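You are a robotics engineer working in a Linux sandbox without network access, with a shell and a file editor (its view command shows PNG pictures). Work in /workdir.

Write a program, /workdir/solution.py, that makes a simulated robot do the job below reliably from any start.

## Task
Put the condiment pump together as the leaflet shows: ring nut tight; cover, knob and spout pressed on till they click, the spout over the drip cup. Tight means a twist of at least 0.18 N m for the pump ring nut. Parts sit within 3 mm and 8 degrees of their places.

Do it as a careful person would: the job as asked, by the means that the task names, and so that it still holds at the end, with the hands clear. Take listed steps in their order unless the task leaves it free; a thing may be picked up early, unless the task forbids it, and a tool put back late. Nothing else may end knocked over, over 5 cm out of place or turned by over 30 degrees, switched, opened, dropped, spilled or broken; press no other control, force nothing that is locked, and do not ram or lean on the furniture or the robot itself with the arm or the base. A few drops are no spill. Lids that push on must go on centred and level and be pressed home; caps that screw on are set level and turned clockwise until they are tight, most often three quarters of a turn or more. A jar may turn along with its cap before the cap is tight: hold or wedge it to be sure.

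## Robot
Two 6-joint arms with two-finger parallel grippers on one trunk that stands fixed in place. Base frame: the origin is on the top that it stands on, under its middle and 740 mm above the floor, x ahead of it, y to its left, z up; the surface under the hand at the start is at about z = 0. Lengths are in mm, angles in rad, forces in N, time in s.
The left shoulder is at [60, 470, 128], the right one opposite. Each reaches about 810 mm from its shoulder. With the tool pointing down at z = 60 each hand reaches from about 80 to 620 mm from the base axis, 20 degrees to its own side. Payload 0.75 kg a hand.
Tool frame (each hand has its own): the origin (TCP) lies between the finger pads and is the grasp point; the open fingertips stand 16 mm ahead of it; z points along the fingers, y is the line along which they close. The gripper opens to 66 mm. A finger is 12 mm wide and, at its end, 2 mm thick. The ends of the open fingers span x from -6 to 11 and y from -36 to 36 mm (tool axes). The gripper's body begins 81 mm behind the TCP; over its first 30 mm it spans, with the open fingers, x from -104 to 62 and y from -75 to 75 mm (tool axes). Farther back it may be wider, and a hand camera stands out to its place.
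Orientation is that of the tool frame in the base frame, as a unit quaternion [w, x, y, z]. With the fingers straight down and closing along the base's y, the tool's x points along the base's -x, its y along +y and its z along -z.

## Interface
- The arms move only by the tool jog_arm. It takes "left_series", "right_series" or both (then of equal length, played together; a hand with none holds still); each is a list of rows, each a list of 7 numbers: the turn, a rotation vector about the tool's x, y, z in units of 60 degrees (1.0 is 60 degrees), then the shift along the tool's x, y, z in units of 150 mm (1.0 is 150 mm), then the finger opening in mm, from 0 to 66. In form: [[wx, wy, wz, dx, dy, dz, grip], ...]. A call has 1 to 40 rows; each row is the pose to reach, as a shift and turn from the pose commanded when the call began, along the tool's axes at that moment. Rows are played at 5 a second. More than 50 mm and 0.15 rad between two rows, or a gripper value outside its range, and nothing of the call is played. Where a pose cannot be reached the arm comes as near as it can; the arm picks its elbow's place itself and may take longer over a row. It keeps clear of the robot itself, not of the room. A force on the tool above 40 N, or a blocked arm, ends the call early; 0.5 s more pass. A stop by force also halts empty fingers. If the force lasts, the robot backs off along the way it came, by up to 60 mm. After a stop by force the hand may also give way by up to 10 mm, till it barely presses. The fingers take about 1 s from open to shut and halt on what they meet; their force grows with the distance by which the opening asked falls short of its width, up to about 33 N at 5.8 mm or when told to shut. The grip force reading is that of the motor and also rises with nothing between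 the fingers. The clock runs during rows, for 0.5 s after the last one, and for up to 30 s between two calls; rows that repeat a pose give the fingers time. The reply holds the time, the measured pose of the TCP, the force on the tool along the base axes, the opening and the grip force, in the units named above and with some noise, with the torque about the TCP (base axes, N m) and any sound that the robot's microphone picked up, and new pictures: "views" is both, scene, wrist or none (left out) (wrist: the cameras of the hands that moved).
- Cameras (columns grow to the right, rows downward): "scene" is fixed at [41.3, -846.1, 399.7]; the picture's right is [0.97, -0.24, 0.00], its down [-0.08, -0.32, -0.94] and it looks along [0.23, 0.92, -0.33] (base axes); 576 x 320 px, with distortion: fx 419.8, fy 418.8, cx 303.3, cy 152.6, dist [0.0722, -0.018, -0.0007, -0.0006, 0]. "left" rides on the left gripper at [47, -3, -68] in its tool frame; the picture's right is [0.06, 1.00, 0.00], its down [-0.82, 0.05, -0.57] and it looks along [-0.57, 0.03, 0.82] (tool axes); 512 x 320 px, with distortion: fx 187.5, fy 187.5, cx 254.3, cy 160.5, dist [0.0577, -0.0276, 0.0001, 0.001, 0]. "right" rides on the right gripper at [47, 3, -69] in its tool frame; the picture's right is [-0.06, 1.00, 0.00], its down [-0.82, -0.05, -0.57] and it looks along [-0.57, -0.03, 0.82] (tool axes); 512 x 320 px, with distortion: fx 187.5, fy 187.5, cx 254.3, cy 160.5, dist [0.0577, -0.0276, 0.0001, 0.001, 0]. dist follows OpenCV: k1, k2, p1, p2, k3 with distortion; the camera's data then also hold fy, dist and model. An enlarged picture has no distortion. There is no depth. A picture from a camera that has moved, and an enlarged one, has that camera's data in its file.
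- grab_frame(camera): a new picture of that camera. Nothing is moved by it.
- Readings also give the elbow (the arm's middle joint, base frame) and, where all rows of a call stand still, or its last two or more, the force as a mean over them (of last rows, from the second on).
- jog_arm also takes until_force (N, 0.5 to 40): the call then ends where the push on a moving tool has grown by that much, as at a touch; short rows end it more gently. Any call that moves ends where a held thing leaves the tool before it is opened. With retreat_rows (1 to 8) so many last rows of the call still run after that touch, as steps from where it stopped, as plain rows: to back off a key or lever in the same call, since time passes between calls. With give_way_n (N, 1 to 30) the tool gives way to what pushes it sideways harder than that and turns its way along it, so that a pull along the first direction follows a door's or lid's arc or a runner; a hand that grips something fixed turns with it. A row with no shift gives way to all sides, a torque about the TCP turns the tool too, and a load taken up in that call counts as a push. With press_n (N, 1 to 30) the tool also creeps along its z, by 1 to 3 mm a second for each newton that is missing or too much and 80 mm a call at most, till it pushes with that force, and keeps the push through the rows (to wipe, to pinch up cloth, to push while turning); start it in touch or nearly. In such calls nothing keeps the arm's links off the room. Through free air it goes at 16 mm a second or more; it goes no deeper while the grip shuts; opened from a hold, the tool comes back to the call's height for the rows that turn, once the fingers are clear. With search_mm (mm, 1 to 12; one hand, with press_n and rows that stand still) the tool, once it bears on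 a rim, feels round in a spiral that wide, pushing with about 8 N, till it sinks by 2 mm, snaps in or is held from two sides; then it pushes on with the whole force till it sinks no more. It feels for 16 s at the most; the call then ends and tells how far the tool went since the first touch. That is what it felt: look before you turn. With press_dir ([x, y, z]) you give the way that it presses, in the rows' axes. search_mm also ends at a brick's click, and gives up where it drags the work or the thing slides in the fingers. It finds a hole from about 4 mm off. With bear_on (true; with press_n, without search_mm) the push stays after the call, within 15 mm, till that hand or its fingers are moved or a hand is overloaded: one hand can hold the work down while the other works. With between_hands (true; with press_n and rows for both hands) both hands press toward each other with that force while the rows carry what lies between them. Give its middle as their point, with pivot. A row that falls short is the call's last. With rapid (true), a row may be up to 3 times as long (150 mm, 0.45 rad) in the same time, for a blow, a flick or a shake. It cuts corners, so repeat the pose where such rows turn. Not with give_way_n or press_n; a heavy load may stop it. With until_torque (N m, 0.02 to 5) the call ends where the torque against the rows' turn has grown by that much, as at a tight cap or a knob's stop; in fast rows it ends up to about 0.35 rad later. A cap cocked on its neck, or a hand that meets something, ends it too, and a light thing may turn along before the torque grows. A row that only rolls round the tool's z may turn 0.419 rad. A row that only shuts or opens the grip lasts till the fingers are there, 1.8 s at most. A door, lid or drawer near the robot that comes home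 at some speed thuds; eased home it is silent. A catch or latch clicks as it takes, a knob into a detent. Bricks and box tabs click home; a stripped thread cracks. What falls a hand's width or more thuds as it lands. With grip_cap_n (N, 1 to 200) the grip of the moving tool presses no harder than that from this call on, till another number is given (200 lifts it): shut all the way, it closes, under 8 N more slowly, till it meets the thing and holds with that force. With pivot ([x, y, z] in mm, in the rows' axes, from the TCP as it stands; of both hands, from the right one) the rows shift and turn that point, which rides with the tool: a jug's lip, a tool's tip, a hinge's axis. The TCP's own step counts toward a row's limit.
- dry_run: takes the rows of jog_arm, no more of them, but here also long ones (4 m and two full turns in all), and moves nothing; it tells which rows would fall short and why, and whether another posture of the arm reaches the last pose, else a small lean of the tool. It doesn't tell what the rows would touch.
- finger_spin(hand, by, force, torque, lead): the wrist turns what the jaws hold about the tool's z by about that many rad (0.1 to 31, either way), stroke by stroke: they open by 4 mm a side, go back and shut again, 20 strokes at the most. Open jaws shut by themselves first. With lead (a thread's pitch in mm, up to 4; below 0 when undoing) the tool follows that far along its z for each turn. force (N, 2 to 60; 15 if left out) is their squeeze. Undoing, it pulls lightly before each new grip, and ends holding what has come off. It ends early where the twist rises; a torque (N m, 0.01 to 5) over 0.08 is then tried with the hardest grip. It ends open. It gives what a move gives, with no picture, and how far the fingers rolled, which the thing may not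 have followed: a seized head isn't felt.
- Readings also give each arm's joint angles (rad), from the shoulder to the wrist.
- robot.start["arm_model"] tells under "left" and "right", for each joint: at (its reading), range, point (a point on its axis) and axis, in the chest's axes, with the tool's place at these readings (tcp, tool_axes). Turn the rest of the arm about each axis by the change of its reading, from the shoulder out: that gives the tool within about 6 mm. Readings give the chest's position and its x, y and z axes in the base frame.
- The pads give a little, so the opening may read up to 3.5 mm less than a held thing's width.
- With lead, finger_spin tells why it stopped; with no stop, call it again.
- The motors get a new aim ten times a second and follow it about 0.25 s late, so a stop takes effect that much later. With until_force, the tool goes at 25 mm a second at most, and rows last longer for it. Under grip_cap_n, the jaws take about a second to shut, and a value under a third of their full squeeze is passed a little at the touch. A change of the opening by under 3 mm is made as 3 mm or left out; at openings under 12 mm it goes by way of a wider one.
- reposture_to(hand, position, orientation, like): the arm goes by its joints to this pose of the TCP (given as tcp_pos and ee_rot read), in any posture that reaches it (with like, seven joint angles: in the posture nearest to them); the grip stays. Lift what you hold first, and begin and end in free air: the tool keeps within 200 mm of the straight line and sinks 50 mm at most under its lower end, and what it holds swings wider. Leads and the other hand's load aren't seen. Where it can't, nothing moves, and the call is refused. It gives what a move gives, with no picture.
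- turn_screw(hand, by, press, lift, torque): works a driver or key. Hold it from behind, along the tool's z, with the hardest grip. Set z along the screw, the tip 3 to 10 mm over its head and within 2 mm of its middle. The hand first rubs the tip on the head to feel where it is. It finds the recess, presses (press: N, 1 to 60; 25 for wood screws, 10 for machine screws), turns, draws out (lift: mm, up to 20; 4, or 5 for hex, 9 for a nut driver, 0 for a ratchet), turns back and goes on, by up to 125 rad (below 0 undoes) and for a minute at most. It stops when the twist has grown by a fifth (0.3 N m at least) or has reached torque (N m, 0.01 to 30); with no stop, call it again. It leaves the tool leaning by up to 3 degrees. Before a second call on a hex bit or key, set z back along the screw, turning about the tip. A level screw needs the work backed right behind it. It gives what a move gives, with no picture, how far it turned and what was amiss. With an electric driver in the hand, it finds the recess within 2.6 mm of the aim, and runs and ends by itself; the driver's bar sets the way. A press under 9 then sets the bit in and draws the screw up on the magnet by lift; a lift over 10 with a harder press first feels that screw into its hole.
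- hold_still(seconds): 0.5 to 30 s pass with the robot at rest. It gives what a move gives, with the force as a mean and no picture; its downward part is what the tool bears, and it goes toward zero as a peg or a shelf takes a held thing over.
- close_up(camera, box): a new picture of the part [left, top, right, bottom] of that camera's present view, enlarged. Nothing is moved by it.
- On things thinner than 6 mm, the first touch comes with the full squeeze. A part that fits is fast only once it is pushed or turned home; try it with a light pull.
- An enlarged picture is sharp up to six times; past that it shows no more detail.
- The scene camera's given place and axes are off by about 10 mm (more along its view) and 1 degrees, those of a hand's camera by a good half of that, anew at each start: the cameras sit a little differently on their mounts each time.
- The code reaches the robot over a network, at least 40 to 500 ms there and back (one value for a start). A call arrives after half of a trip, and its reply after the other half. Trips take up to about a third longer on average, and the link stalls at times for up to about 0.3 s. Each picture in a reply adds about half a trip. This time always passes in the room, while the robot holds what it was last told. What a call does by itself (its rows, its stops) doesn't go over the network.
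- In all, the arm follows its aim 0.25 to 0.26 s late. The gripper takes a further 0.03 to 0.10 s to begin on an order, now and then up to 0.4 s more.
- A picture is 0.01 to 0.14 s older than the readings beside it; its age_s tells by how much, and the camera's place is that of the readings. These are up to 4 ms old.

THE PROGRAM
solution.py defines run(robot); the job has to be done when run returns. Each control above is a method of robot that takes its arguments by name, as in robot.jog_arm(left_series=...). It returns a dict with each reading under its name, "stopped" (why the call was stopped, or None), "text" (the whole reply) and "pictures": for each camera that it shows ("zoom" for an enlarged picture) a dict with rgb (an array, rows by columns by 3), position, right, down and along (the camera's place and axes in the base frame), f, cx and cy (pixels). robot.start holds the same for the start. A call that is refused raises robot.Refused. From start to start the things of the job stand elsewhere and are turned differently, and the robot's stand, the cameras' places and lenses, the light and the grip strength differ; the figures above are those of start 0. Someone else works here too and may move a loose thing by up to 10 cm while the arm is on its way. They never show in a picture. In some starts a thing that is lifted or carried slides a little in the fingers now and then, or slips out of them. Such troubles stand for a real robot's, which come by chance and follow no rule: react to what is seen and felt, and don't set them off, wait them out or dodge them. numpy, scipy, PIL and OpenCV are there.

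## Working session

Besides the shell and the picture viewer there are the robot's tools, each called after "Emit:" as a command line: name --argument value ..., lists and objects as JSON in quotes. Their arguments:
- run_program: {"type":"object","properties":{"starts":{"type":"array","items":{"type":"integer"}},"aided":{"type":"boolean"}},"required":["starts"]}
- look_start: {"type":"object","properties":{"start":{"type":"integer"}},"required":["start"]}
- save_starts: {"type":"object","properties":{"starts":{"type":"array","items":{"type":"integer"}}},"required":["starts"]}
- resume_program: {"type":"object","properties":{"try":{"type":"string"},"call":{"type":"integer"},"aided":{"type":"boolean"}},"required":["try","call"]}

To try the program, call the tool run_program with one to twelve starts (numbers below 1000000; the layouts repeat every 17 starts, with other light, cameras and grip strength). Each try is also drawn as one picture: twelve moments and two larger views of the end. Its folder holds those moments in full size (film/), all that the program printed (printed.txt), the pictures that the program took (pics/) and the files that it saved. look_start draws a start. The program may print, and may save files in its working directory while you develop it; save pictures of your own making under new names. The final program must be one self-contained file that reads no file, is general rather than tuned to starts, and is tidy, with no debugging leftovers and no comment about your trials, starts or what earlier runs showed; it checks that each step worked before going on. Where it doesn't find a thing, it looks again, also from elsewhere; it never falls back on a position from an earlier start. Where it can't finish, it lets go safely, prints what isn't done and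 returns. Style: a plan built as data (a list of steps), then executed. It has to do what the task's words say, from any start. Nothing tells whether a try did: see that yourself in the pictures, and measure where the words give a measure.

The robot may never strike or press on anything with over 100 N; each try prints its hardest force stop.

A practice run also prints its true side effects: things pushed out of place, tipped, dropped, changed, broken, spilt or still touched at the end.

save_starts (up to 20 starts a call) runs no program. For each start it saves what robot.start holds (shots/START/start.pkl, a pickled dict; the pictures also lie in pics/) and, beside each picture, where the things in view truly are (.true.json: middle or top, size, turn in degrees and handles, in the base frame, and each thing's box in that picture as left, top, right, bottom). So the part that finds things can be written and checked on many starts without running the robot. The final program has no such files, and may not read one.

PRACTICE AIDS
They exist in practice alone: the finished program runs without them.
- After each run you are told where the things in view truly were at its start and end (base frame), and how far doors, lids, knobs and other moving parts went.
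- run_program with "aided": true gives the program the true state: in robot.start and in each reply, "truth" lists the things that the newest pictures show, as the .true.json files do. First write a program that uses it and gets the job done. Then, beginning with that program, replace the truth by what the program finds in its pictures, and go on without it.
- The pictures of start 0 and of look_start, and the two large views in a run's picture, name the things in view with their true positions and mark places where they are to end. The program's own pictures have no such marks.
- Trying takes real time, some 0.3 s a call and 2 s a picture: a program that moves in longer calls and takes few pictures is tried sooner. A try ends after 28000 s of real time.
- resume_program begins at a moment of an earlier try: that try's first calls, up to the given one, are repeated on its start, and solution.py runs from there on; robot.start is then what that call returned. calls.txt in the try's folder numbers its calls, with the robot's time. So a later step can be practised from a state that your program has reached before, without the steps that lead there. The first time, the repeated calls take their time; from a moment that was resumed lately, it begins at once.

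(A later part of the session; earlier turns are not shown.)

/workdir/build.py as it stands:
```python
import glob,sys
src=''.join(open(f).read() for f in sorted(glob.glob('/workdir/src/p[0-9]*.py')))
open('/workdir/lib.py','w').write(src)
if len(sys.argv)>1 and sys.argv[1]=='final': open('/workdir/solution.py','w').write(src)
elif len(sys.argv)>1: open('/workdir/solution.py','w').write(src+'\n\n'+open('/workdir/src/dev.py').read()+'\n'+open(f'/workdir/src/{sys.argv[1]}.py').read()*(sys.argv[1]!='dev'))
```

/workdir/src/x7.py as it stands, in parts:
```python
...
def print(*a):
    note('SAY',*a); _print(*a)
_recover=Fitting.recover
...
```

```bash
cd /workdir && cat src/p7_fit.py src/p8_finish.py
```

```text
# ---------------------------------------------------------------- putting a part on

@dataclass(frozen=True)
class Gate:
    """A point of a mate that a part must get past, and the height on the part that meets it."""
    mate: str
    point: tuple
    height: float = 0


@dataclass(frozen=True)
class Step:
    """A part goes through gates to its seat on a base; the hand lets go so far above that seat."""
    action: callable
    part: str
    gates: tuple
    base: str
    seat: tuple
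    drop: float = 0
    spare: float = 10


HOVER = 14
EASY = 6
GROPING = np.vstack([np.zeros((3, 3)), circle(1.3, 0, 5)[0], circle(2.6, 0, 8)[0]])


class Fitting:
    """The work on one step, with an arm that works and one that watches."""

    def __init__(self, bench, step):
        self.bench, self.step = bench, step
        self.part, self.base, self.jar = (bench.things[name] for name in (step.part, step.base, "jar"))
        self.mates = [bench.things[name] for name in dict.fromkeys(gate.mate for gate in step.gates)]
        self.arm, self.spin = bench.arms[0], np.eye(4)

    @property
    def watcher(self):
        return self.bench.other(self.arm)

    def upright(self, point):
        """The part's pose when its foot is at a point."""
        result = self.jar.pose @ self.spin
        result[:3, 3] = point
        return result

    @property
    def seat(self):
        return self.upright(moved(self.base.pose, self.step.seat))

    def entry(self, gate):
        return self.upright(moved(self.bench.things[gate.mate].pose, gate.point) - Z * gate.height)

    @property
    def hover(self):
        return raised(self.entry(self.step.gates[0]), HOVER)

    @property
    def mouth(self):
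        return moved(self.mates[0].pose, self.step.gates[0].point)

    @property
    def station(self):
        end = raised(self.seat, self.step.drop)
        return Station(end, self.bench.obstacles(self.part), max(self.hover[2, 3] - end[2, 3], 30), self.step.spare)

    @property
    def engaged(self):
        """Whether the part is in its gates or right over them."""
        aside, above, _ = miss(self.part.pose, self.hover)
        return aside < 6 and above < 8

    def tool_for(self, part_pose):
        return part_pose @ inv(self.part.local)

    def move(self, part_pose, speed=10, free=True):
        self.arm.line(self.tool_for(part_pose), speed, free)

    def look(self, slip=0.2):
        """Let both cameras see the part and its mates; gives the things that were seen."""
        if self.arm.held:
            loosen(self.part, slip ** 2 * SLIDING)
        points = np.vstack([mate.cloud for mate in self.mates])
        near = (points[:, 2] > self.mouth[2] - 30) & (norm(points - self.mouth, axis=1) < 65)
        seen = set()
        for arm in (self.watcher, self.arm):
            picture = self.bench.photograph(arm, np.vstack([points[near], self.part.cloud]))
            seen |= {thing for thing in (*self.mates, self.part) if self.bench.register(arm, picture, thing)}
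        return seen

    def keep_sight(self, slip=0.2):
        """Look, and search more widely for a part that has slid in the fingers."""
        if not any(self.part in self.look(allowance) for allowance in (slip, 3, 7)):
            raise Trouble(f"the {self.part.name} does not show in the hand")

    def post_watcher(self, tools):
        """Bring the idle arm to where it sees the place from the side; whether the jar is still there."""
        bench, watcher = self.bench, self.watcher
        clouds = [bench.arm_cloud(self.arm, joints) for joints in
                  [self.arm.joints, *(self.arm.joints_for(tool) for tool in tools)] if joints is not None]
        watcher.grip(WIDE_OPEN)
        bench.travel(watcher, bench.vantage(watcher, self.mouth + 5 * Z, outward(watcher, self.mouth), 25 * DEG, 220,
                                            np.vstack(clouds)))
        return sight(bench, watcher, self.jar) is not False

    def fetch(self):
        """Take up the part, if need be by way of the other arm."""
        bench, part, grips = self.bench, self.part, GRIPS[self.part.name]
        revisit(bench, part)
        self.spin = np.eye(4)
        source = Station(part.pose, bench.obstacles(part), max(LIFT, self.station.lift * self.engaged))
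        takings = holds(bench, part, source, grips + HANDLES.get(part.name, []))
        leavings = holds(bench, part, self.station, grips)
        direct = direct_hold(takings, leavings)
        to_beat = direct.merit + 0.7 if direct else 0
        if to_beat < EASY:
            relay = best_relay(bench, part, takings, leavings) if part.name != "spout" else None
            if relay and relay.merit > to_beat:
                pick_up(bench, part, relay.hold, source.lift)
                put_down(bench, relay.hold.arm, relay.station)
                return self.fetch()
            meeting = best_meeting(bench, part, takings.values(), leavings)
            if meeting and meeting.merit > to_beat:
                pick_up(bench, part, meeting.hold, source.lift)
                return hand_over(bench, meeting)
        if not direct:
            raise Trouble(f"no grasp takes the {part.name} to its place")
        pick_up(bench, part, direct, source.lift)

    def bring(self):
        """Bring the part to just over its first gate."""
        if not any(arm.held for arm in self.bench.arms):
            self.fetch()
        self.arm = next(arm for arm in self.bench.arms if arm.held)
        self.spin = np.eye(4)
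        merit, self.spin = best_spin(self.bench, self.part, self.arm.hold, self.station, spins(self.part))
        if merit < 0:
            set_aside(self.bench, self.arm)
            raise Trouble(f"the {self.part.name} has to be taken anew")
        if not self.post_watcher([self.tool_for(self.station.pose), self.tool_for(self.hover)]):
            revisit(self.bench, self.jar)
            raise Trouble("the jar has moved")
        self.bench.travel(self.arm, self.arm.joints_for(self.tool_for(self.hover)))
        self.keep_sight(3)
        self.move(raised(self.hover, -HOVER / 2))
        self.keep_sight(0.5)

    def steer(self, aim, within):
        for _ in range(8):
            aside, above, tilt = miss(self.part.pose, aim)
            if aside < within and abs(above) < 2 and tilt < 1 * DEG:
                return
            self.move(aim)

    def pass_gate(self, gate):
        """Lower the part past a gate; where it lands on the rim, lift it and try anew."""
        for offset in GROPING:
            self.steer(pose(offset + 4 * Z) @ self.entry(gate), 1.0)
            self.move(pose(offset - 6 * Z) @ self.entry(gate), 3, False)
            self.keep_sight()
            if miss(self.part.pose, self.entry(gate))[1] < -2.5:
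                return
        raise Trouble(f"the {self.part.name} does not go past the {gate.mate}")

    def enter(self):
        """Lower the part through its gates to its station."""
        for gate in self.step.gates:
            self.pass_gate(gate)
        for _ in range(3):
            if miss(self.part.pose, self.station.pose)[1] < 1.5:
                return
            self.move(self.station.pose, 5, False)
            self.keep_sight()

    def suppose_seated(self):
        self.part.put(self.base, inv(self.base.pose) @ self.seat, spread(1, 2.5, 1.5, 3 if self.part.name in KEYED else 0.01))

    def release(self):
        self.suppose_seated()
        let_go(self.arm, self.step.spare)

    def confirm(self):
        """Check by eye that the part is on its seat."""
        self.suppose_seated()
        if self.part not in self.look():
            revisit(self.bench, self.part)
        aside, above, turn = miss(self.part.pose, self.seat)
        if max(aside, abs(above)) > 2.3 or turn > 6 * DEG:
            raise Trouble(f"the {self.part.name} is not on its seat")
        self.part.attach(self.base)

    def recover(self):
        """After trouble: see whether the part is still held, and get the hands clear."""
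        for arm in self.bench.arms:
            if arm.held:
                arm.grip(0)
                arm.relax()
                if hold_is_on(arm.hold):
                    arm.line(raised(arm.tool.pose, max(self.hover[2, 3] - self.part.pose[2, 3], 0) * self.engaged), free=False)
                    continue
                arm.held = None
                if self.engaged:
                    self.suppose_seated()
                else:
                    self.part.put(None, pose(self.part.centre * (1, 1, 0)), EXACT)
                    self.part.found = False
            if arm.hold and self.bench.hand_room(arm.tool.pose, arm.gap, self.bench.obstacles()) < 12:
                let_go(arm, self.step.spare)


# ---------------------------------------------------------------- the kinds of step

def set_in(fit):
    fit.bring()
    fit.enter()
    fit.release()
    fit.confirm()


def drop_in(fit):
    """Let a part fall down the barrel."""
    if fit.part.parent is fit.base:
        return
    fit.bring()
    if fit.station.pose[2, 3] < fit.mouth[2] - 5:
        fit.enter()
    else:
        fit.steer(fit.station.pose, 1.2)
        fit.keep_sight()
        if miss(fit.part.pose, fit.station.pose)[0] > 3:
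            raise Trouble(f"the {fit.part.name} is not over the barrel")
    fit.release()


def press(arm, point, forces):
    """Press ever harder; whether something clicked home."""
    for force in forces:
        if arm.heard("snap", "click"):
            return True
        arm.push(-Z * force, point)
    return arm.heard("snap", "click")


def press_on(fit):
    fit.bring()
    fit.arm.heard("snap", "click")
    fit.enter()
    if not press(fit.arm, fit.part.pose[:3, 3], (8, 12, 16, 20, 24, 28)):
        raise Trouble(f"the {fit.part.name} did not click")
    fit.release()
    fit.confirm()


PITCH = 3
TIGHT = 0.33


def swing(bench, nut):
    """The hold and the grasps of the most upright wide stroke round a nut, clockwise."""
    grip, station = GRIPS[nut.name][0], Station(pose(nut.pose[:3, 3]), bench.obstacles(nut), 12, 13)
    options = []
    for arm, tilt, middle in product(bench.arms, (0, 6, 12, 18, 24, 30), (0, -20, 20)):
        grasps = [grip.grasp(tilt, outward(arm, nut.centre) / DEG + middle + yaw) for yaw in range(60, -61, -10)]
        worst = min(ease(bench, arm, nut, station, grip, grasp) for grasp in grasps[::2])
        if worst > 0:
            options.append((Hold(worst - 0.1 * tilt, arm, grip, grasps[0]), grasps))
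    if not options:
        raise Trouble("no hand can turn the nut")
    return max(options, key=lambda option: option[0].merit)


def stroke(fit):
    """Turn the gripped nut in short steps, pressing down so that the jar stays; whether it got tight."""
    arm, nut, left = fit.arm, fit.part, 120
    arm.push(-12 * Z, nut.centre)
    while left > 0:
        angle = min(left, 20 if miss(nut.pose, fit.seat)[1] > 1.2 else 6)
        left -= angle
        fit.move(pose(nut.pose[:3, 3], -Z * angle * DEG) @ pose(-nut.pose[:3, 3]) @ nut.pose, 20, False)
        if arm.heard("pop") and not press(arm, nut.centre, (16, 20, 24, 28)):
            raise Trouble("the cover has come off")
        if arm.reply[arm.side + "_wrist_torque"][2] > TIGHT:
            return True
    return False


def screw_tight(fit):
    bench, nut = fit.bench, fit.part
    hold, grasps = swing(bench, nut)
    arm = fit.arm = hold.arm
    if not fit.post_watcher([pose(nut.pose[:3, 3]) @ grasp for grasp in grasps[::3]]):
        revisit(bench, fit.jar)
        raise Trouble("the jar has moved")
    arm.hold = hold
    arm.grip(hold.grip.width + 13)
    bench.travel(arm, arm.joints_for(pose(nut.pose[:3, 3] + 12 * Z) @ grasps[0]))
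    for _ in range(14):
        if nut not in fit.look():
            raise Trouble("the nut does not show")
        for _ in range(4):
            aside, above, _ = miss(arm.tool.pose, pose(nut.pose[:3, 3]) @ grasps[0])
            if aside > 1 or abs(above) > 2:
                arm.line(pose(nut.pose[:3, 3]) @ grasps[0])
        arm.grip(0)
        if not hold_is_on(hold):
            raise Trouble("the fingers missed the nut")
        local, start = nut.local, arm.tool.pose
        nut.attach(arm.tool)
        try:
            tight = stroke(fit)
        finally:
            turn = wrapped(heading(start[:3, 1]) - heading(arm.tool.pose[:3, 1]))
            nut.put(fit.base, raised(local, -PITCH * turn / (2 * np.pi)), spread(0.3, 0.3, 0.2, 0.01))
            fit.jar.loosen(spread(2, 0, 0, 3))
        if tight:
            let_go(arm, 13)
            return fit.confirm()
        arm.relax()
        arm.grip(hold.grip.width + 13)
        arm.follow([arm.joints_for(pose(nut.pose[:3, 3]) @ grasp) for grasp in grasps[::-1]], 20)
    raise Trouble("the nut does not get tight")


# ---------------------------------------------------------------- the plan

TIP, SHOULDER, MOUTH = (0, 0, 90), (0, 0, 79), (0, 0, 115)
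PLAN = [
    Step(press_on, "cover", (Gate("jar", (0, 0, 112)),), "jar", (0, 0, 104)),
    Step(set_in, "barrel", (Gate("cover", (0, 0, 32.2)),), "cover", (0, 0, -72.8), drop=1.5),
    Step(drop_in, "ball", (Gate("barrel", MOUTH),), "barrel", (0, 0, 2.5), drop=112.5),
    Step(drop_in, "spring", (Gate("barrel", MOUTH),), "barrel", (0, 0, 22), drop=73),
    Step(set_in, "plunger", (Gate("barrel", MOUTH),), "barrel", (0, 0, 77), drop=1),
    Step(set_in, "nut", (Gate("plunger", TIP, 21), Gate("plunger", SHOULDER, 21), Gate("barrel", MOUTH)),
         "barrel", (0, 0, 104), drop=0.5),
    Step(screw_tight, "nut", (Gate("plunger", TIP), Gate("cover", (0, 0, 32.2))), "barrel", (0, 0, 95)),
    Step(set_in, "collar", (Gate("plunger", TIP), Gate("plunger", SHOULDER)), "nut", (0, 0, 25), drop=1),
    Step(press_on, "knob", (Gate("plunger", TIP),), "plunger", (0, 0, 79.5)),
    Step(set_in, "cup", (Gate("jar", (*CUP_RING, 18)),), "jar", (*CUP_RING, 12), drop=0.5),
    Step(press_on, "spout", (Gate("cover", (*NIPPLE, 24.4)),), "cover", (*NIPPLE, 12.2), spare=6),
]
TRIES = 6


def carry_out(bench, step):
    fit = Fitting(bench, step)
    for _ in range(TRIES):
        try:
            return step.action(fit)
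        except Trouble as trouble:
            print(f"{step.part}: {trouble}")
            with suppress(Trouble):
                fit.recover()
    raise Trouble(f"giving up on the {step.part}")


def leave(bench):
    """Put down what is still held, and take the hands away."""
    for arm in bench.arms:
        try:
            if arm.held:
                set_aside(bench, arm)
            bench.park(arm)
        except Trouble as trouble:
            print(f"The {arm.side} arm stays where it is: {trouble}")


def run(robot):
    bench, to_do = Bench(robot), list(PLAN)
    try:
        survey(bench)
        while to_do:
            carry_out(bench, to_do[0])
            to_do.pop(0)
        print("The pump is together.")
    except Trouble as trouble:
        print(f"Stopped, {trouble}. Not done:", ", ".join(f"{step.action.__name__} {step.part}" for step in to_do))
    leave(bench)
```

```bash
cd /workdir && python build.py x7 && python -c "import lib" && : > resume.txt && nproc
```

```text
2
```

Emit:
run_program --starts '[0,1,9,10,16,5]' --aided true

```text
start 0: the program crashed; ended at 9 s after 2 calls; force stops 0; side effects: none; picture: runs/035_start0/film.png
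truly, at the start (base frame, mm): pump jar middle [285.0, 31.0, 56.0], turned -115.0 degrees; pump barrel middle [390.0, 241.0, 62.0], turned -124.0 degrees; pump spring middle [372.0, 428.0, 32.0], turned 150.0 degrees; pump plunger middle [382.0, -220.0, 49.0], turned 90.0 degrees; portion collar middle [315.0, -286.0, 12.0], turned 153.0 degrees; drip cup middle [414.0, -305.0, 19.0], turned 70.0 degrees; pump cover middle [249.0, 284.0, 20.0], turned -107.0 degrees; pump ring nut middle [204.0, -225.0, 17.0], turned 57.0 degrees; pump knob middle [237.0, -356.0, 18.0], turned -2.0 degrees; pump spout middle [344.0, -369.0, 30.0], turned -110.0 degrees; condiment pump leaflet middle [597.0, 10.0, 133.0], turned -90.0 degrees; green drying tray middle [327.0, -295.0, 8.0], turned -90.0 degrees; blue drying tray middle [327.0, 315.0, 15.0], turned -90.0 degrees
truly, at the end (base frame, mm): pump jar middle [285.0, 31.0, 56.0], turned -115.0 degrees; pump barrel middle [390.0, 241.0, 62.0], turned -124.0 degrees; pump spring middle [372.0, 428.0, 32.0], turned 150.0 degrees; pump plunger middle [382.0, -220.0, 49.0], turned 90.0 degrees; portion collar middle [315.0, -286.0, 12.0], turned 153.0 degrees; drip cup middle [414.0, -305.0, 19.0], turned 70.0 degrees; pump cover middle [249.0, 284.0, 20.0], turned -107.0 degrees; pump ring nut middle [204.0, -225.0, 17.0], turned 57.0 degrees; pump knob middle [237.0, -356.0, 18.0], turned -2.0 degrees; pump spout middle [344.0, -369.0, 30.0], turned -110.0 degrees; blue drying tray middle [327.0, 315.0, 15.0], turned -90.0 degrees; green drying tray middle [327.0, -295.0, 8.0], turned -90.0 degrees
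Traceback (most recent call last):
  File "solution.py", line 2122, in run
    try: f(Spy(robot))
         ~^^^^^^^^^^^^
  File "solution.py", line 2205, in run
    b=Bench(robot); survey(b); save(b,'survey'); tag='survey'
                    ~~~~~~^^^
  File "solution.py", line 1331, in survey
    task(bench, arm, tray)
    ~~~~^^^^^^^^^^^^^^^^^^
  File "solution.py", line 1097, in find_tray
    bench.travel(arm, bench.vantage(arm, aim, attempt * 0.3, 70 * DEG, 380))
    ~~~~~~~~~~~~^^^^^^^^^^^^^^^^^^^^^^^^^^^^^^^^^^^^^^^^^^^^^^^^^^^^^^^^^^^^
  File "solution.py", line 2130, in g
    r=f(*a,**k); after(r,*a,**k); return r
                 ~~~~~^^^^^^^^^^
  File "solution.py", line 2136, in <lambda>
    wrap(Bench,'travel',lambda r,b,arm,goal: note('travel',arm.side[0],arm.tool.pose[:3,3].round(0),'q',arm.joints,'err',((arm.joints-goal)*1000).round(0)))
                                             ~~~~^^^^^^^^^^^^^^^^^^^^^^^^^^^^^^^^^^^^^^^^^^^^^^^^^^^^^^^^^^^^^^^^^^^^^^^^^^^^^^^^^^^^^^^^^^^^^^^^^^^^^^^^^^
  File "solution.py", line 2059, in note
    print(f'[{Dev.calls}]',*[f'{x:.2f}' if isinstance(x,float) else x for x in a],file=Dev.log,flush=True)
    ~~~~~^^^^^^^^^^^^^^^^^^^^^^^^^^^^^^^^^^^^^^^^^^^^^^^^^^^^^^^^^^^^^^^^^^^^^^^^^^^^^^^^^^^^^^^^^^^^^^^^^
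TypeError: print() got an unexpected keyword argument 'file'

During handling of the above exception, another exception occurred:

Traceback (most recent call last):
  File "solution.py", line 2124, in run
    note(traceback.format_exc()); print('EXC',repr(e)[:200])
    ~~~~^^^^^^^^^^^^^^^^^^^^^^^^
  File "solution.py", line 2059, in note
    print(f'[{Dev.calls}]',*[f'{x:.2f}' if isinstance(x,float) else x for x in a],file=Dev.log,flush=True)
    ~~~~~^^^^^^^^^^^^^^^^^^^^^^^^^^^^^^^^^^^^^^^^^^^^^^^^^^^^^^^^^^^^^^^^^^^^^^^^^^^^^^^^^^^^^^^^^^^^^^^^^
TypeError: print() got an unexpected keyword argument 'file'

start 1: the program crashed; ended at 6 s after 2 calls; force stops 0; side effects: none; picture: runs/035_start1/film.png
truly, at the start (base frame, mm): pump jar middle [339.0, -60.0, 56.0], turned -120.0 degrees; pump barrel middle [330.0, 333.0, 62.0], turned -90.0 degrees; valve ball middle [137.0, 137.0, 7.0], turned -12.0 degrees; pump spring middle [408.0, 247.0, 32.0], turned 83.0 degrees; pump plunger middle [382.0, -270.0, 49.0], turned 90.0 degrees; portion collar middle [279.0, -418.0, 12.0], turned -29.0 degrees; drip cup middle [429.0, -393.0, 19.0], turned 11.0 degrees; pump cover middle [221.0, 206.0, 20.0], turned -1.0 degrees; pump ring nut middle [274.0, -275.0, 17.0], turned 120.0 degrees; pump knob middle [184.0, -341.0, 18.0], turned 35.0 degrees; pump spout middle [399.0, -490.0, 15.0], turned -99.0 degrees; green drying tray middle [327.0, -345.0, 8.0], turned -90.0 degrees; blue drying tray middle [327.0, 265.0, 15.0], turned -90.0 degrees
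truly, at the end (base frame, mm): pump jar middle [339.0, -60.0, 56.0], turned -120.0 degrees; pump barrel middle [330.0, 333.0, 62.0], turned -90.0 degrees; valve ball middle [137.0, 137.0, 7.0], turned -12.0 degrees; pump spring middle [408.0, 247.0, 32.0], turned 83.0 degrees; pump plunger middle [382.0, -270.0, 49.0], turned 90.0 degrees; portion collar middle [279.0, -418.0, 12.0], turned -29.0 degrees; drip cup middle [429.0, -393.0, 19.0], turned 11.0 degrees; pump cover middle [221.0, 206.0, 20.0], turned -1.0 degrees; pump ring nut middle [274.0, -275.0, 17.0], turned 120.0 degrees; pump knob middle [184.0, -341.0, 18.0], turned 35.0 degrees; pump spout middle [399.0, -490.0, 15.0], turned -99.0 degrees; green drying tray middle [327.0, -345.0, 8.0], turned -90.0 degrees; blue drying tray middle [327.0, 265.0, 15.0], turned -90.0 degrees
Traceback (most recent call last):
  File "solution.py", line 2122, in run
    try: f(Spy(robot))
         ~^^^^^^^^^^^^
  File "solution.py", line 2205, in run
    b=Bench(robot); survey(b); save(b,'survey'); tag='survey'
                    ~~~~~~^^^
  File "solution.py", line 1331, in survey
    task(bench, arm, tray)
    ~~~~^^^^^^^^^^^^^^^^^^
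  File "solution.py", line 1097, in find_tray
    bench.travel(arm, bench.vantage(arm, aim, attempt * 0.3, 70 * DEG, 380))
    ~~~~~~~~~~~~^^^^^^^^^^^^^^^^^^^^^^^^^^^^^^^^^^^^^^^^^^^^^^^^^^^^^^^^^^^^
  File "solution.py", line 2130, in g
    r=f(*a,**k); after(r,*a,**k); return r
                 ~~~~~^^^^^^^^^^
  File "solution.py", line 2136, in <lambda>
    wrap(Bench,'travel',lambda r,b,arm,goal: note('travel',arm.side[0],arm.tool.pose[:3,3].round(0),'q',arm.joints,'err',((arm.joints-goal)*1000).round(0)))
                                             ~~~~^^^^^^^^^^^^^^^^^^^^^^^^^^^^^^^^^^^^^^^^^^^^^^^^^^^^^^^^^^^^^^^^^^^^^^^^^^^^^^^^^^^^^^^^^^^^^^^^^^^^^^^^^^
  File "solution.py", line 2059, in note
    print(f'[{Dev.calls}]',*[f'{x:.2f}' if isinstance(x,float) else x for x in a],file=Dev.log,flush=True)
    ~~~~~^^^^^^^^^^^^^^^^^^^^^^^^^^^^^^^^^^^^^^^^^^^^^^^^^^^^^^^^^^^^^^^^^^^^^^^^^^^^^^^^^^^^^^^^^^^^^^^^^
TypeError: print() got an unexpected keyword argument 'file'

During handling of the above exception, another exception occurred:

Traceback (most recent call last):
  File "solution.py", line 2124, in run
    note(traceback.format_exc()); print('EXC',repr(e)[:200])
    ~~~~^^^^^^^^^^^^^^^^^^^^^^^^
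  File "solution.py", line 2059, in note
    print(f'[{Dev.calls}]',*[f'{x:.2f}' if isinstance(x,float) else x for x in a],file=Dev.log,flush=True)
    ~~~~~^^^^^^^^^^^^^^^^^^^^^^^^^^^^^^^^^^^^^^^^^^^^^^^^^^^^^^^^^^^^^^^^^^^^^^^^^^^^^^^^^^^^^^^^^^^^^^^^^
TypeError: print() got an unexpected keyword argument 'file'

start 9: the program crashed; ended at 6 s after 2 calls; force stops 0; side effects: none; picture: runs/035_start9/film.png
truly, at the start (base frame, mm): pump jar middle [307.0, -53.0, 56.0], turned -112.0 degrees; pump barrel middle [321.0, 337.0, 62.0], turned -25.0 degrees; valve ball middle [144.0, 177.0, 7.0], turned 59.0 degrees; pump spring middle [371.0, 188.0, 32.0], turned 22.0 degrees; pump plunger middle [382.0, -270.0, 49.0], turned 90.0 degrees; portion collar middle [434.0, -398.0, 12.0], turned -107.0 degrees; drip cup middle [462.0, -348.0, 19.0], turned -4.0 degrees; pump cover middle [249.0, 229.0, 20.0], turned 2.0 degrees; pump ring nut middle [212.0, -248.0, 17.0], turned -139.0 degrees; pump knob middle [180.0, -335.0, 18.0], turned 86.0 degrees; pump spout middle [442.0, -473.0, 12.0], turned 156.0 degrees; blue drying tray middle [327.0, 265.0, 15.0], turned -90.0 degrees; green drying tray middle [327.0, -345.0, 8.0], turned -90.0 degrees
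truly, at the end (base frame, mm): pump jar middle [307.0, -53.0, 56.0], turned -112.0 degrees; pump barrel middle [321.0, 337.0, 62.0], turned -25.0 degrees; valve ball middle [144.0, 177.0, 7.0], turned 59.0 degrees; pump spring middle [371.0, 188.0, 32.0], turned 22.0 degrees; pump plunger middle [382.0, -270.0, 49.0], turned 90.0 degrees; portion collar middle [434.0, -398.0, 12.0], turned -107.0 degrees; drip cup middle [462.0, -348.0, 19.0], turned -4.0 degrees; pump cover middle [249.0, 229.0, 20.0], turned 2.0 degrees; pump ring nut middle [212.0, -248.0, 17.0], turned -139.0 degrees; pump knob middle [180.0, -335.0, 18.0], turned 86.0 degrees; pump spout middle [442.0, -473.0, 12.0], turned 156.0 degrees; blue drying tray middle [327.0, 265.0, 15.0], turned -90.0 degrees; green drying tray middle [327.0, -345.0, 8.0], turned -90.0 degrees
Traceback (most recent call last):
  File "solution.py", line 2122, in run
    try: f(Spy(robot))
         ~^^^^^^^^^^^^
  File "solution.py", line 2205, in run
    b=Bench(robot); survey(b); save(b,'survey'); tag='survey'
                    ~~~~~~^^^
  File "solution.py", line 1331, in survey
    task(bench, arm, tray)
    ~~~~^^^^^^^^^^^^^^^^^^
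  File "solution.py", line 1097, in find_tray
    bench.travel(arm, bench.vantage(arm, aim, attempt * 0.3, 70 * DEG, 380))
    ~~~~~~~~~~~~^^^^^^^^^^^^^^^^^^^^^^^^^^^^^^^^^^^^^^^^^^^^^^^^^^^^^^^^^^^^
  File "solution.py", line 2130, in g
    r=f(*a,**k); after(r,*a,**k); return r
                 ~~~~~^^^^^^^^^^
  File "solution.py", line 2136, in <lambda>
    wrap(Bench,'travel',lambda r,b,arm,goal: note('travel',arm.side[0],arm.tool.pose[:3,3].round(0),'q',arm.joints,'err',((arm.joints-goal)*1000).round(0)))
                                             ~~~~^^^^^^^^^^^^^^^^^^^^^^^^^^^^^^^^^^^^^^^^^^^^^^^^^^^^^^^^^^^^^^^^^^^^^^^^^^^^^^^^^^^^^^^^^^^^^^^^^^^^^^^^^^
  File "solution.py", line 2059, in note
    print(f'[{Dev.calls}]',*[f'{x:.2f}' if isinstance(x,float) else x for x in a],file=Dev.log,flush=True)
    ~~~~~^^^^^^^^^^^^^^^^^^^^^^^^^^^^^^^^^^^^^^^^^^^^^^^^^^^^^^^^^^^^^^^^^^^^^^^^^^^^^^^^^^^^^^^^^^^^^^^^^
TypeError: print() got an unexpected keyword argument 'file'

During handling of the above exception, another exception occurred:

Traceback (most recent call last):
  File "solution.py", line 2124, in run
    note(traceback.format_exc()); print('EXC',repr(e)[:200])
    ~~~~^^^^^^^^^^^^^^^^^^^^^^^^
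  File "solution.py", line 2059, in note
    print(f'[{Dev.calls}]',*[f'{x:.2f}' if isinstance(x,float) else x for x in a],file=Dev.log,flush=True)
    ~~~~~^^^^^^^^^^^^^^^^^^^^^^^^^^^^^^^^^^^^^^^^^^^^^^^^^^^^^^^^^^^^^^^^^^^^^^^^^^^^^^^^^^^^^^^^^^^^^^^^^
TypeError: print() got an unexpected keyword argument 'file'

start 10: the program crashed; ended at 9 s after 2 calls; force stops 0; side effects: none; picture: runs/035_start10/film.png
truly, at the start (base frame, mm): pump jar middle [367.0, 7.0, 56.0], turned -78.0 degrees; pump barrel middle [417.0, 416.0, 62.0], turned 34.0 degrees; valve ball middle [175.0, 177.0, 19.0], turned -142.0 degrees; pump spring middle [462.0, 363.0, 32.0], turned -99.0 degrees; pump plunger middle [382.0, -220.0, 49.0], turned 90.0 degrees; portion collar middle [290.0, -391.0, 12.0], turned -46.0 degrees; drip cup middle [322.0, -305.0, 19.0], turned 90.0 degrees; pump cover middle [272.0, 265.0, 20.0], turned -55.0 degrees; pump ring nut middle [74.0, -182.0, 13.0], turned 127.0 degrees; pump knob middle [180.0, -341.0, 18.0], turned -117.0 degrees; pump spout middle [384.0, -455.0, 9.0], turned 54.0 degrees; green drying tray middle [327.0, -295.0, 8.0], turned -90.0 degrees; condiment pump leaflet middle [597.0, 10.0, 133.0], turned -90.0 degrees; blue drying tray middle [327.0, 315.0, 15.0], turned -90.0 degrees
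truly, at the end (base frame, mm): pump jar middle [367.0, 7.0, 56.0], turned -78.0 degrees; pump barrel middle [417.0, 416.0, 62.0], turned 34.0 degrees; valve ball middle [175.0, 177.0, 19.0], turned -142.0 degrees; pump spring middle [462.0, 363.0, 32.0], turned -99.0 degrees; pump plunger middle [382.0, -220.0, 49.0], turned 90.0 degrees; portion collar middle [290.0, -391.0, 12.0], turned -46.0 degrees; drip cup middle [322.0, -305.0, 19.0], turned 90.0 degrees; pump cover middle [272.0, 265.0, 20.0], turned -55.0 degrees; pump ring nut middle [74.0, -182.0, 13.0], turned 127.0 degrees; pump knob middle [180.0, -341.0, 18.0], turned -117.0 degrees; pump spout middle [384.0, -455.0, 9.0], turned 54.0 degrees; blue drying tray middle [327.0, 315.0, 15.0], turned -90.0 degrees; green drying tray middle [327.0, -295.0, 8.0], turned -90.0 degrees
Traceback (most recent call last):
  File "solution.py", line 2122, in run
    try: f(Spy(robot))
         ~^^^^^^^^^^^^
  File "solution.py", line 2205, in run
    b=Bench(robot); survey(b); save(b,'survey'); tag='survey'
                    ~~~~~~^^^
  File "solution.py", line 1331, in survey
    task(bench, arm, tray)
    ~~~~^^^^^^^^^^^^^^^^^^
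  File "solution.py", line 1097, in find_tray
    bench.travel(arm, bench.vantage(arm, aim, attempt * 0.3, 70 * DEG, 380))
    ~~~~~~~~~~~~^^^^^^^^^^^^^^^^^^^^^^^^^^^^^^^^^^^^^^^^^^^^^^^^^^^^^^^^^^^^
  File "solution.py", line 2130, in g
    r=f(*a,**k); after(r,*a,**k); return r
                 ~~~~~^^^^^^^^^^
  File "solution.py", line 2136, in <lambda>
    wrap(Bench,'travel',lambda r,b,arm,goal: note('travel',arm.side[0],arm.tool.pose[:3,3].round(0),'q',arm.joints,'err',((arm.joints-goal)*1000).round(0)))
                                             ~~~~^^^^^^^^^^^^^^^^^^^^^^^^^^^^^^^^^^^^^^^^^^^^^^^^^^^^^^^^^^^^^^^^^^^^^^^^^^^^^^^^^^^^^^^^^^^^^^^^^^^^^^^^^^
  File "solution.py", line 2059, in note
    print(f'[{Dev.calls}]',*[f'{x:.2f}' if isinstance(x,float) else x for x in a],file=Dev.log,flush=True)
    ~~~~~^^^^^^^^^^^^^^^^^^^^^^^^^^^^^^^^^^^^^^^^^^^^^^^^^^^^^^^^^^^^^^^^^^^^^^^^^^^^^^^^^^^^^^^^^^^^^^^^^
TypeError: print() got an unexpected keyword argument 'file'

During handling of the above exception, another exception occurred:

Traceback (most recent call last):
  File "solution.py", line 2124, in run
    note(traceback.format_exc()); print('EXC',repr(e)[:200])
    ~~~~^^^^^^^^^^^^^^^^^^^^^^^^
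  File "solution.py", line 2059, in note
    print(f'[{Dev.calls}]',*[f'{x:.2f}' if isinstance(x,float) else x for x in a],file=Dev.log,flush=True)
    ~~~~~^^^^^^^^^^^^^^^^^^^^^^^^^^^^^^^^^^^^^^^^^^^^^^^^^^^^^^^^^^^^^^^^^^^^^^^^^^^^^^^^^^^^^^^^^^^^^^^^^
TypeError: print() got an unexpected keyword argument 'file'

start 16: the program crashed; ended at 8 s after 2 calls; force stops 0; side effects: none; picture: runs/035_start16/film.png
truly, at the start (base frame, mm): pump jar middle [295.0, 45.0, 56.0], turned -118.0 degrees; pump barrel middle [409.0, 297.0, 62.0], turned -150.0 degrees; pump spring middle [476.0, 396.0, 32.0], turned 45.0 degrees; pump plunger middle [382.0, -220.0, 49.0], turned 90.0 degrees; portion collar middle [359.0, -320.0, 12.0], turned -154.0 degrees; drip cup middle [454.0, -218.0, 19.0], turned 38.0 degrees; pump cover middle [272.0, 265.0, 20.0], turned -55.0 degrees; pump ring nut middle [251.0, -280.0, 17.0], turned 148.0 degrees; pump knob middle [237.0, -355.0, 18.0], turned 162.0 degrees; pump spout middle [344.0, -369.0, 30.0], turned -110.0 degrees; green drying tray middle [327.0, -295.0, 8.0], turned -90.0 degrees; condiment pump leaflet middle [597.0, 10.0, 133.0], turned -90.0 degrees; blue drying tray middle [327.0, 315.0, 15.0], turned -90.0 degrees
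truly, at the end (base frame, mm): pump jar middle [295.0, 45.0, 56.0], turned -118.0 degrees; pump barrel middle [409.0, 297.0, 62.0], turned -150.0 degrees; pump spring middle [476.0, 396.0, 32.0], turned 45.0 degrees; pump plunger middle [382.0, -220.0, 49.0], turned 90.0 degrees; portion collar middle [359.0, -320.0, 12.0], turned -154.0 degrees; drip cup middle [454.0, -218.0, 19.0], turned 38.0 degrees; pump cover middle [272.0, 265.0, 20.0], turned -55.0 degrees; pump ring nut middle [251.0, -280.0, 17.0], turned 148.0 degrees; pump knob middle [237.0, -355.0, 18.0], turned 162.0 degrees; pump spout middle [344.0, -369.0, 30.0], turned -110.0 degrees; green drying tray middle [327.0, -295.0, 8.0], turned -90.0 degrees; blue drying tray middle [327.0, 315.0, 15.0], turned -90.0 degrees; condiment pump leaflet middle [597.0, 10.0, 133.0], turned -90.0 degrees
Traceback (most recent call last):
  File "solution.py", line 2122, in run
    try: f(Spy(robot))
         ~^^^^^^^^^^^^
  File "solution.py", line 2205, in run
    b=Bench(robot); survey(b); save(b,'survey'); tag='survey'
                    ~~~~~~^^^
  File "solution.py", line 1331, in survey
    task(bench, arm, tray)
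    ~~~~^^^^^^^^^^^^^^^^^^
  File "solution.py", line 1097, in find_tray
    bench.travel(arm, bench.vantage(arm, aim, attempt * 0.3, 70 * DEG, 380))
    ~~~~~~~~~~~~^^^^^^^^^^^^^^^^^^^^^^^^^^^^^^^^^^^^^^^^^^^^^^^^^^^^^^^^^^^^
  File "solution.py", line 2130, in g
    r=f(*a,**k); after(r,*a,**k); return r
                 ~~~~~^^^^^^^^^^
  File "solution.py", line 2136, in <lambda>
    wrap(Bench,'travel',lambda r,b,arm,goal: note('travel',arm.side[0],arm.tool.pose[:3,3].round(0),'q',arm.joints,'err',((arm.joints-goal)*1000).round(0)))
                                             ~~~~^^^^^^^^^^^^^^^^^^^^^^^^^^^^^^^^^^^^^^^^^^^^^^^^^^^^^^^^^^^^^^^^^^^^^^^^^^^^^^^^^^^^^^^^^^^^^^^^^^^^^^^^^^
  File "solution.py", line 2059, in note
    print(f'[{Dev.calls}]',*[f'{x:.2f}' if isinstance(x,float) else x for x in a],file=Dev.log,flush=True)
    ~~~~~^^^^^^^^^^^^^^^^^^^^^^^^^^^^^^^^^^^^^^^^^^^^^^^^^^^^^^^^^^^^^^^^^^^^^^^^^^^^^^^^^^^^^^^^^^^^^^^^^
TypeError: print() got an unexpected keyword argument 'file'

During handling of the above exception, another exception occurred:

Traceback (most recent call last):
  File "solution.py", line 2124, in run
    note(traceback.format_exc()); print('EXC',repr(e)[:200])
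    ~~~~^^^^^^^^^^^^^^^^^^^^^^^^
  File "solution.py", line 2059, in note
    print(f'[{Dev.calls}]',*[f'{x:.2f}' if isinstance(x,float) else x for x in a],file=Dev.log,flush=True)
    ~~~~~^^^^^^^^^^^^^^^^^^^^^^^^^^^^^^^^^^^^^^^^^^^^^^^^^^^^^^^^^^^^^^^^^^^^^^^^^^^^^^^^^^^^^^^^^^^^^^^^^
TypeError: print() got an unexpected keyword argument 'file'

start 5: the program crashed; ended at 8 s after 2 calls; force stops 0; side effects: none; picture: runs/035_start5/film.png
truly, at the start (base frame, mm): pump jar middle [355.0, 7.0, 56.0], turned -120.0 degrees; pump barrel middle [446.0, 312.0, 62.0], turned -113.0 degrees; valve ball middle [234.0, 441.0, 11.0], turned -104.0 degrees; pump spring middle [293.0, 418.0, 32.0], turned -149.0 degrees; pump plunger middle [382.0, -220.0, 49.0], turned 90.0 degrees; portion collar middle [437.0, -346.0, 12.0], turned -148.0 degrees; drip cup middle [333.0, -295.0, 19.0], turned 140.0 degrees; pump cover middle [262.0, 263.0, 20.0], turned 20.0 degrees; pump ring nut middle [270.0, -202.0, 17.0], turned 75.0 degrees; pump knob middle [218.0, -278.0, 18.0], turned 76.0 degrees; pump spout middle [344.0, -369.0, 30.0], turned -110.0 degrees; green drying tray middle [327.0, -295.0, 8.0], turned -90.0 degrees; condiment pump leaflet middle [597.0, 10.0, 133.0], turned -90.0 degrees; blue drying tray middle [327.0, 315.0, 15.0], turned -90.0 degrees
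truly, at the end (base frame, mm): pump jar middle [355.0, 7.0, 56.0], turned -120.0 degrees; pump barrel middle [446.0, 312.0, 62.0], turned -113.0 degrees; valve ball middle [234.0, 441.0, 11.0], turned -104.0 degrees; pump spring middle [293.0, 418.0, 32.0], turned -149.0 degrees; pump plunger middle [382.0, -220.0, 49.0], turned 90.0 degrees; portion collar middle [437.0, -346.0, 12.0], turned -148.0 degrees; drip cup middle [333.0, -295.0, 19.0], turned 140.0 degrees; pump cover middle [262.0, 263.0, 20.0], turned 20.0 degrees; pump ring nut middle [270.0, -202.0, 17.0], turned 75.0 degrees; pump knob middle [218.0, -278.0, 18.0], turned 76.0 degrees; pump spout middle [344.0, -369.0, 30.0], turned -110.0 degrees; blue drying tray middle [327.0, 315.0, 15.0], turned -90.0 degrees; green drying tray middle [327.0, -295.0, 8.0], turned -90.0 degrees; condiment pump leaflet middle [597.0, 10.0, 133.0], turned -90.0 degrees
Traceback (most recent call last):
  File "solution.py", line 2122, in run
    try: f(Spy(robot))
         ~^^^^^^^^^^^^
  File "solution.py", line 2205, in run
    b=Bench(robot); survey(b); save(b,'survey'); tag='survey'
                    ~~~~~~^^^
  File "solution.py", line 1331, in survey
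    task(bench, arm, tray)
    ~~~~^^^^^^^^^^^^^^^^^^
  File "solution.py", line 1097, in find_tray
    bench.travel(arm, bench.vantage(arm, aim, attempt * 0.3, 70 * DEG, 380))
    ~~~~~~~~~~~~^^^^^^^^^^^^^^^^^^^^^^^^^^^^^^^^^^^^^^^^^^^^^^^^^^^^^^^^^^^^
  File "solution.py", line 2130, in g
    r=f(*a,**k); after(r,*a,**k); return r
                 ~~~~~^^^^^^^^^^
  File "solution.py", line 2136, in <lambda>
    wrap(Bench,'travel',lambda r,b,arm,goal: note('travel',arm.side[0],arm.tool.pose[:3,3].round(0),'q',arm.joints,'err',((arm.joints-goal)*1000).round(0)))
                                             ~~~~^^^^^^^^^^^^^^^^^^^^^^^^^^^^^^^^^^^^^^^^^^^^^^^^^^^^^^^^^^^^^^^^^^^^^^^^^^^^^^^^^^^^^^^^^^^^^^^^^^^^^^^^^^
  File "solution.py", line 2059, in note
    print(f'[{Dev.calls}]',*[f'{x:.2f}' if isinstance(x,float) else x for x in a],file=Dev.log,flush=True)
    ~~~~~^^^^^^^^^^^^^^^^^^^^^^^^^^^^^^^^^^^^^^^^^^^^^^^^^^^^^^^^^^^^^^^^^^^^^^^^^^^^^^^^^^^^^^^^^^^^^^^^^
TypeError: print() got an unexpected keyword argument 'file'

During handling of the above exception, another exception occurred:

Traceback (most recent call last):
  File "solution.py", line 2124, in run
    note(traceback.format_exc()); print('EXC',repr(e)[:200])
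    ~~~~^^^^^^^^^^^^^^^^^^^^^^^^
  File "solution.py", line 2059, in note
    print(f'[{Dev.calls}]',*[f'{x:.2f}' if isinstance(x,float) else x for x in a],file=Dev.log,flush=True)
    ~~~~~^^^^^^^^^^^^^^^^^^^^^^^^^^^^^^^^^^^^^^^^^^^^^^^^^^^^^^^^^^^^^^^^^^^^^^^^^^^^^^^^^^^^^^^^^^^^^^^^^
TypeError: print() got an unexpected keyword argument 'file'
```

```bash
cd /workdir && sed -i "s/^    print(f'\[{Dev.calls}\]'/    builtins.print(f'[{Dev.calls}]'/" src/dev.py && sed -i "s/    note('SAY',\*a); _print(\*a)/    note('SAY',*a)\n    if a[0] in('DONE','FAILED','EXC','end'): _print(*a)/" src/x7.py && python build.py x7 && python - <<'E'
import os
os.chdir('/tmp')
import runpy
g=runpy.run_path('/workdir/solution.py')
g['note']('x',1.0); g['print']('DONE')
E
python -m pyflakes lib.py 2>&1 | head
```

```text
DONE
python3.13: No module named pyflakes
```

Emit:
run_program --starts '[0,9]' --aided true

```text
start 0: the program ran to its end; ended at 760 s after 268 calls; force stops 0; side effects: none; picture: runs/036_start0/film.png
truly, at the start (base frame, mm): pump jar middle [285.0, 31.0, 56.0], turned -115.0 degrees; pump barrel middle [390.0, 241.0, 62.0], turned -124.0 degrees; pump spring middle [372.0, 428.0, 32.0], turned 150.0 degrees; pump plunger middle [382.0, -220.0, 49.0], turned 90.0 degrees; portion collar middle [315.0, -286.0, 12.0], turned 153.0 degrees; drip cup middle [414.0, -305.0, 19.0], turned 70.0 degrees; pump cover middle [249.0, 284.0, 20.0], turned -107.0 degrees; pump ring nut middle [204.0, -225.0, 17.0], turned 57.0 degrees; pump knob middle [237.0, -356.0, 18.0], turned -2.0 degrees; pump spout middle [344.0, -369.0, 30.0], turned -110.0 degrees; condiment pump leaflet middle [597.0, 10.0, 133.0], turned -90.0 degrees; green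 drying tray middle [327.0, -295.0, 8.0], turned -90.0 degrees; blue drying tray middle [327.0, 315.0, 15.0], turned -90.0 degrees
truly, at the end (base frame, mm): pump jar middle [285.0, 31.0, 56.0], turned -115.0 degrees; pump barrel middle [316.0, 17.0, 89.0], turned 137.0 degrees; valve ball middle [146.0, 372.0, 7.0], turned 72.0 degrees; pump spring middle [372.0, 428.0, 32.0], turned 150.0 degrees; pump plunger middle [382.0, -220.0, 49.0], turned 90.0 degrees; portion collar middle [315.0, -286.0, 12.0], turned 153.0 degrees; drip cup middle [414.0, -305.0, 19.0], turned 70.0 degrees; pump cover middle [317.0, 16.0, 120.0], turned -115.0 degrees; pump ring nut middle [204.0, -225.0, 17.0], turned 57.0 degrees; pump knob middle [237.0, -356.0, 18.0], turned -2.0 degrees; pump spout middle [344.0, -369.0, 30.0], turned -110.0 degrees; blue drying tray middle [327.0, 315.0, 15.0], turned -90.0 degrees; green drying tray middle [327.0, -295.0, 8.0], turned -90.0 degrees
FAILED giving up on the ball
end 268 775

start 9: the program ran to its end; ended at 2629 s after 1103 calls; force stops 0; side effects: none; picture: runs/036_start9/film.png
truly, at the start (base frame, mm): pump jar middle [307.0, -53.0, 56.0], turned -112.0 degrees; pump barrel middle [321.0, 337.0, 62.0], turned -25.0 degrees; valve ball middle [144.0, 177.0, 7.0], turned 59.0 degrees; pump spring middle [371.0, 188.0, 32.0], turned 22.0 degrees; pump plunger middle [382.0, -270.0, 49.0], turned 90.0 degrees; portion collar middle [434.0, -398.0, 12.0], turned -107.0 degrees; drip cup middle [462.0, -348.0, 19.0], turned -4.0 degrees; pump cover middle [249.0, 229.0, 20.0], turned 2.0 degrees; pump ring nut middle [212.0, -248.0, 17.0], turned -139.0 degrees; pump knob middle [180.0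, -335.0, 18.0], turned 86.0 degrees; pump spout middle [442.0, -473.0, 12.0], turned 156.0 degrees; blue drying tray middle [327.0, 265.0, 15.0], turned -90.0 degrees; green drying tray middle [327.0, -345.0, 8.0], turned -90.0 degrees
truly, at the end (base frame, mm): pump jar middle [307.0, -53.0, 56.0], turned -112.0 degrees; pump barrel middle [339.0, -66.0, 89.0], turned -46.0 degrees; pump plunger middle [339.0, -66.0, 153.0], turned 160.0 degrees; portion collar middle [339.0, -66.0, 159.0], turned -129.0 degrees; drip cup middle [246.0, -29.0, 27.0], turned 94.0 degrees; pump cover middle [339.0, -67.0, 120.0], turned -112.0 degrees; pump ring nut middle [339.0, -67.0, 139.0], turned -169.0 degrees; pump knob middle [339.0, -66.0, 202.0], turned 2.0 degrees; pump spout middle [233.0, -430.0, 13.0], turned -179.0 degrees; green drying tray middle [327.0, -345.0, 8.0], turned -90.0 degrees; blue drying tray middle [327.0, 265.0, 15.0], turned -90.0 degrees
FAILED giving up on the spout
end 1103 1444
```

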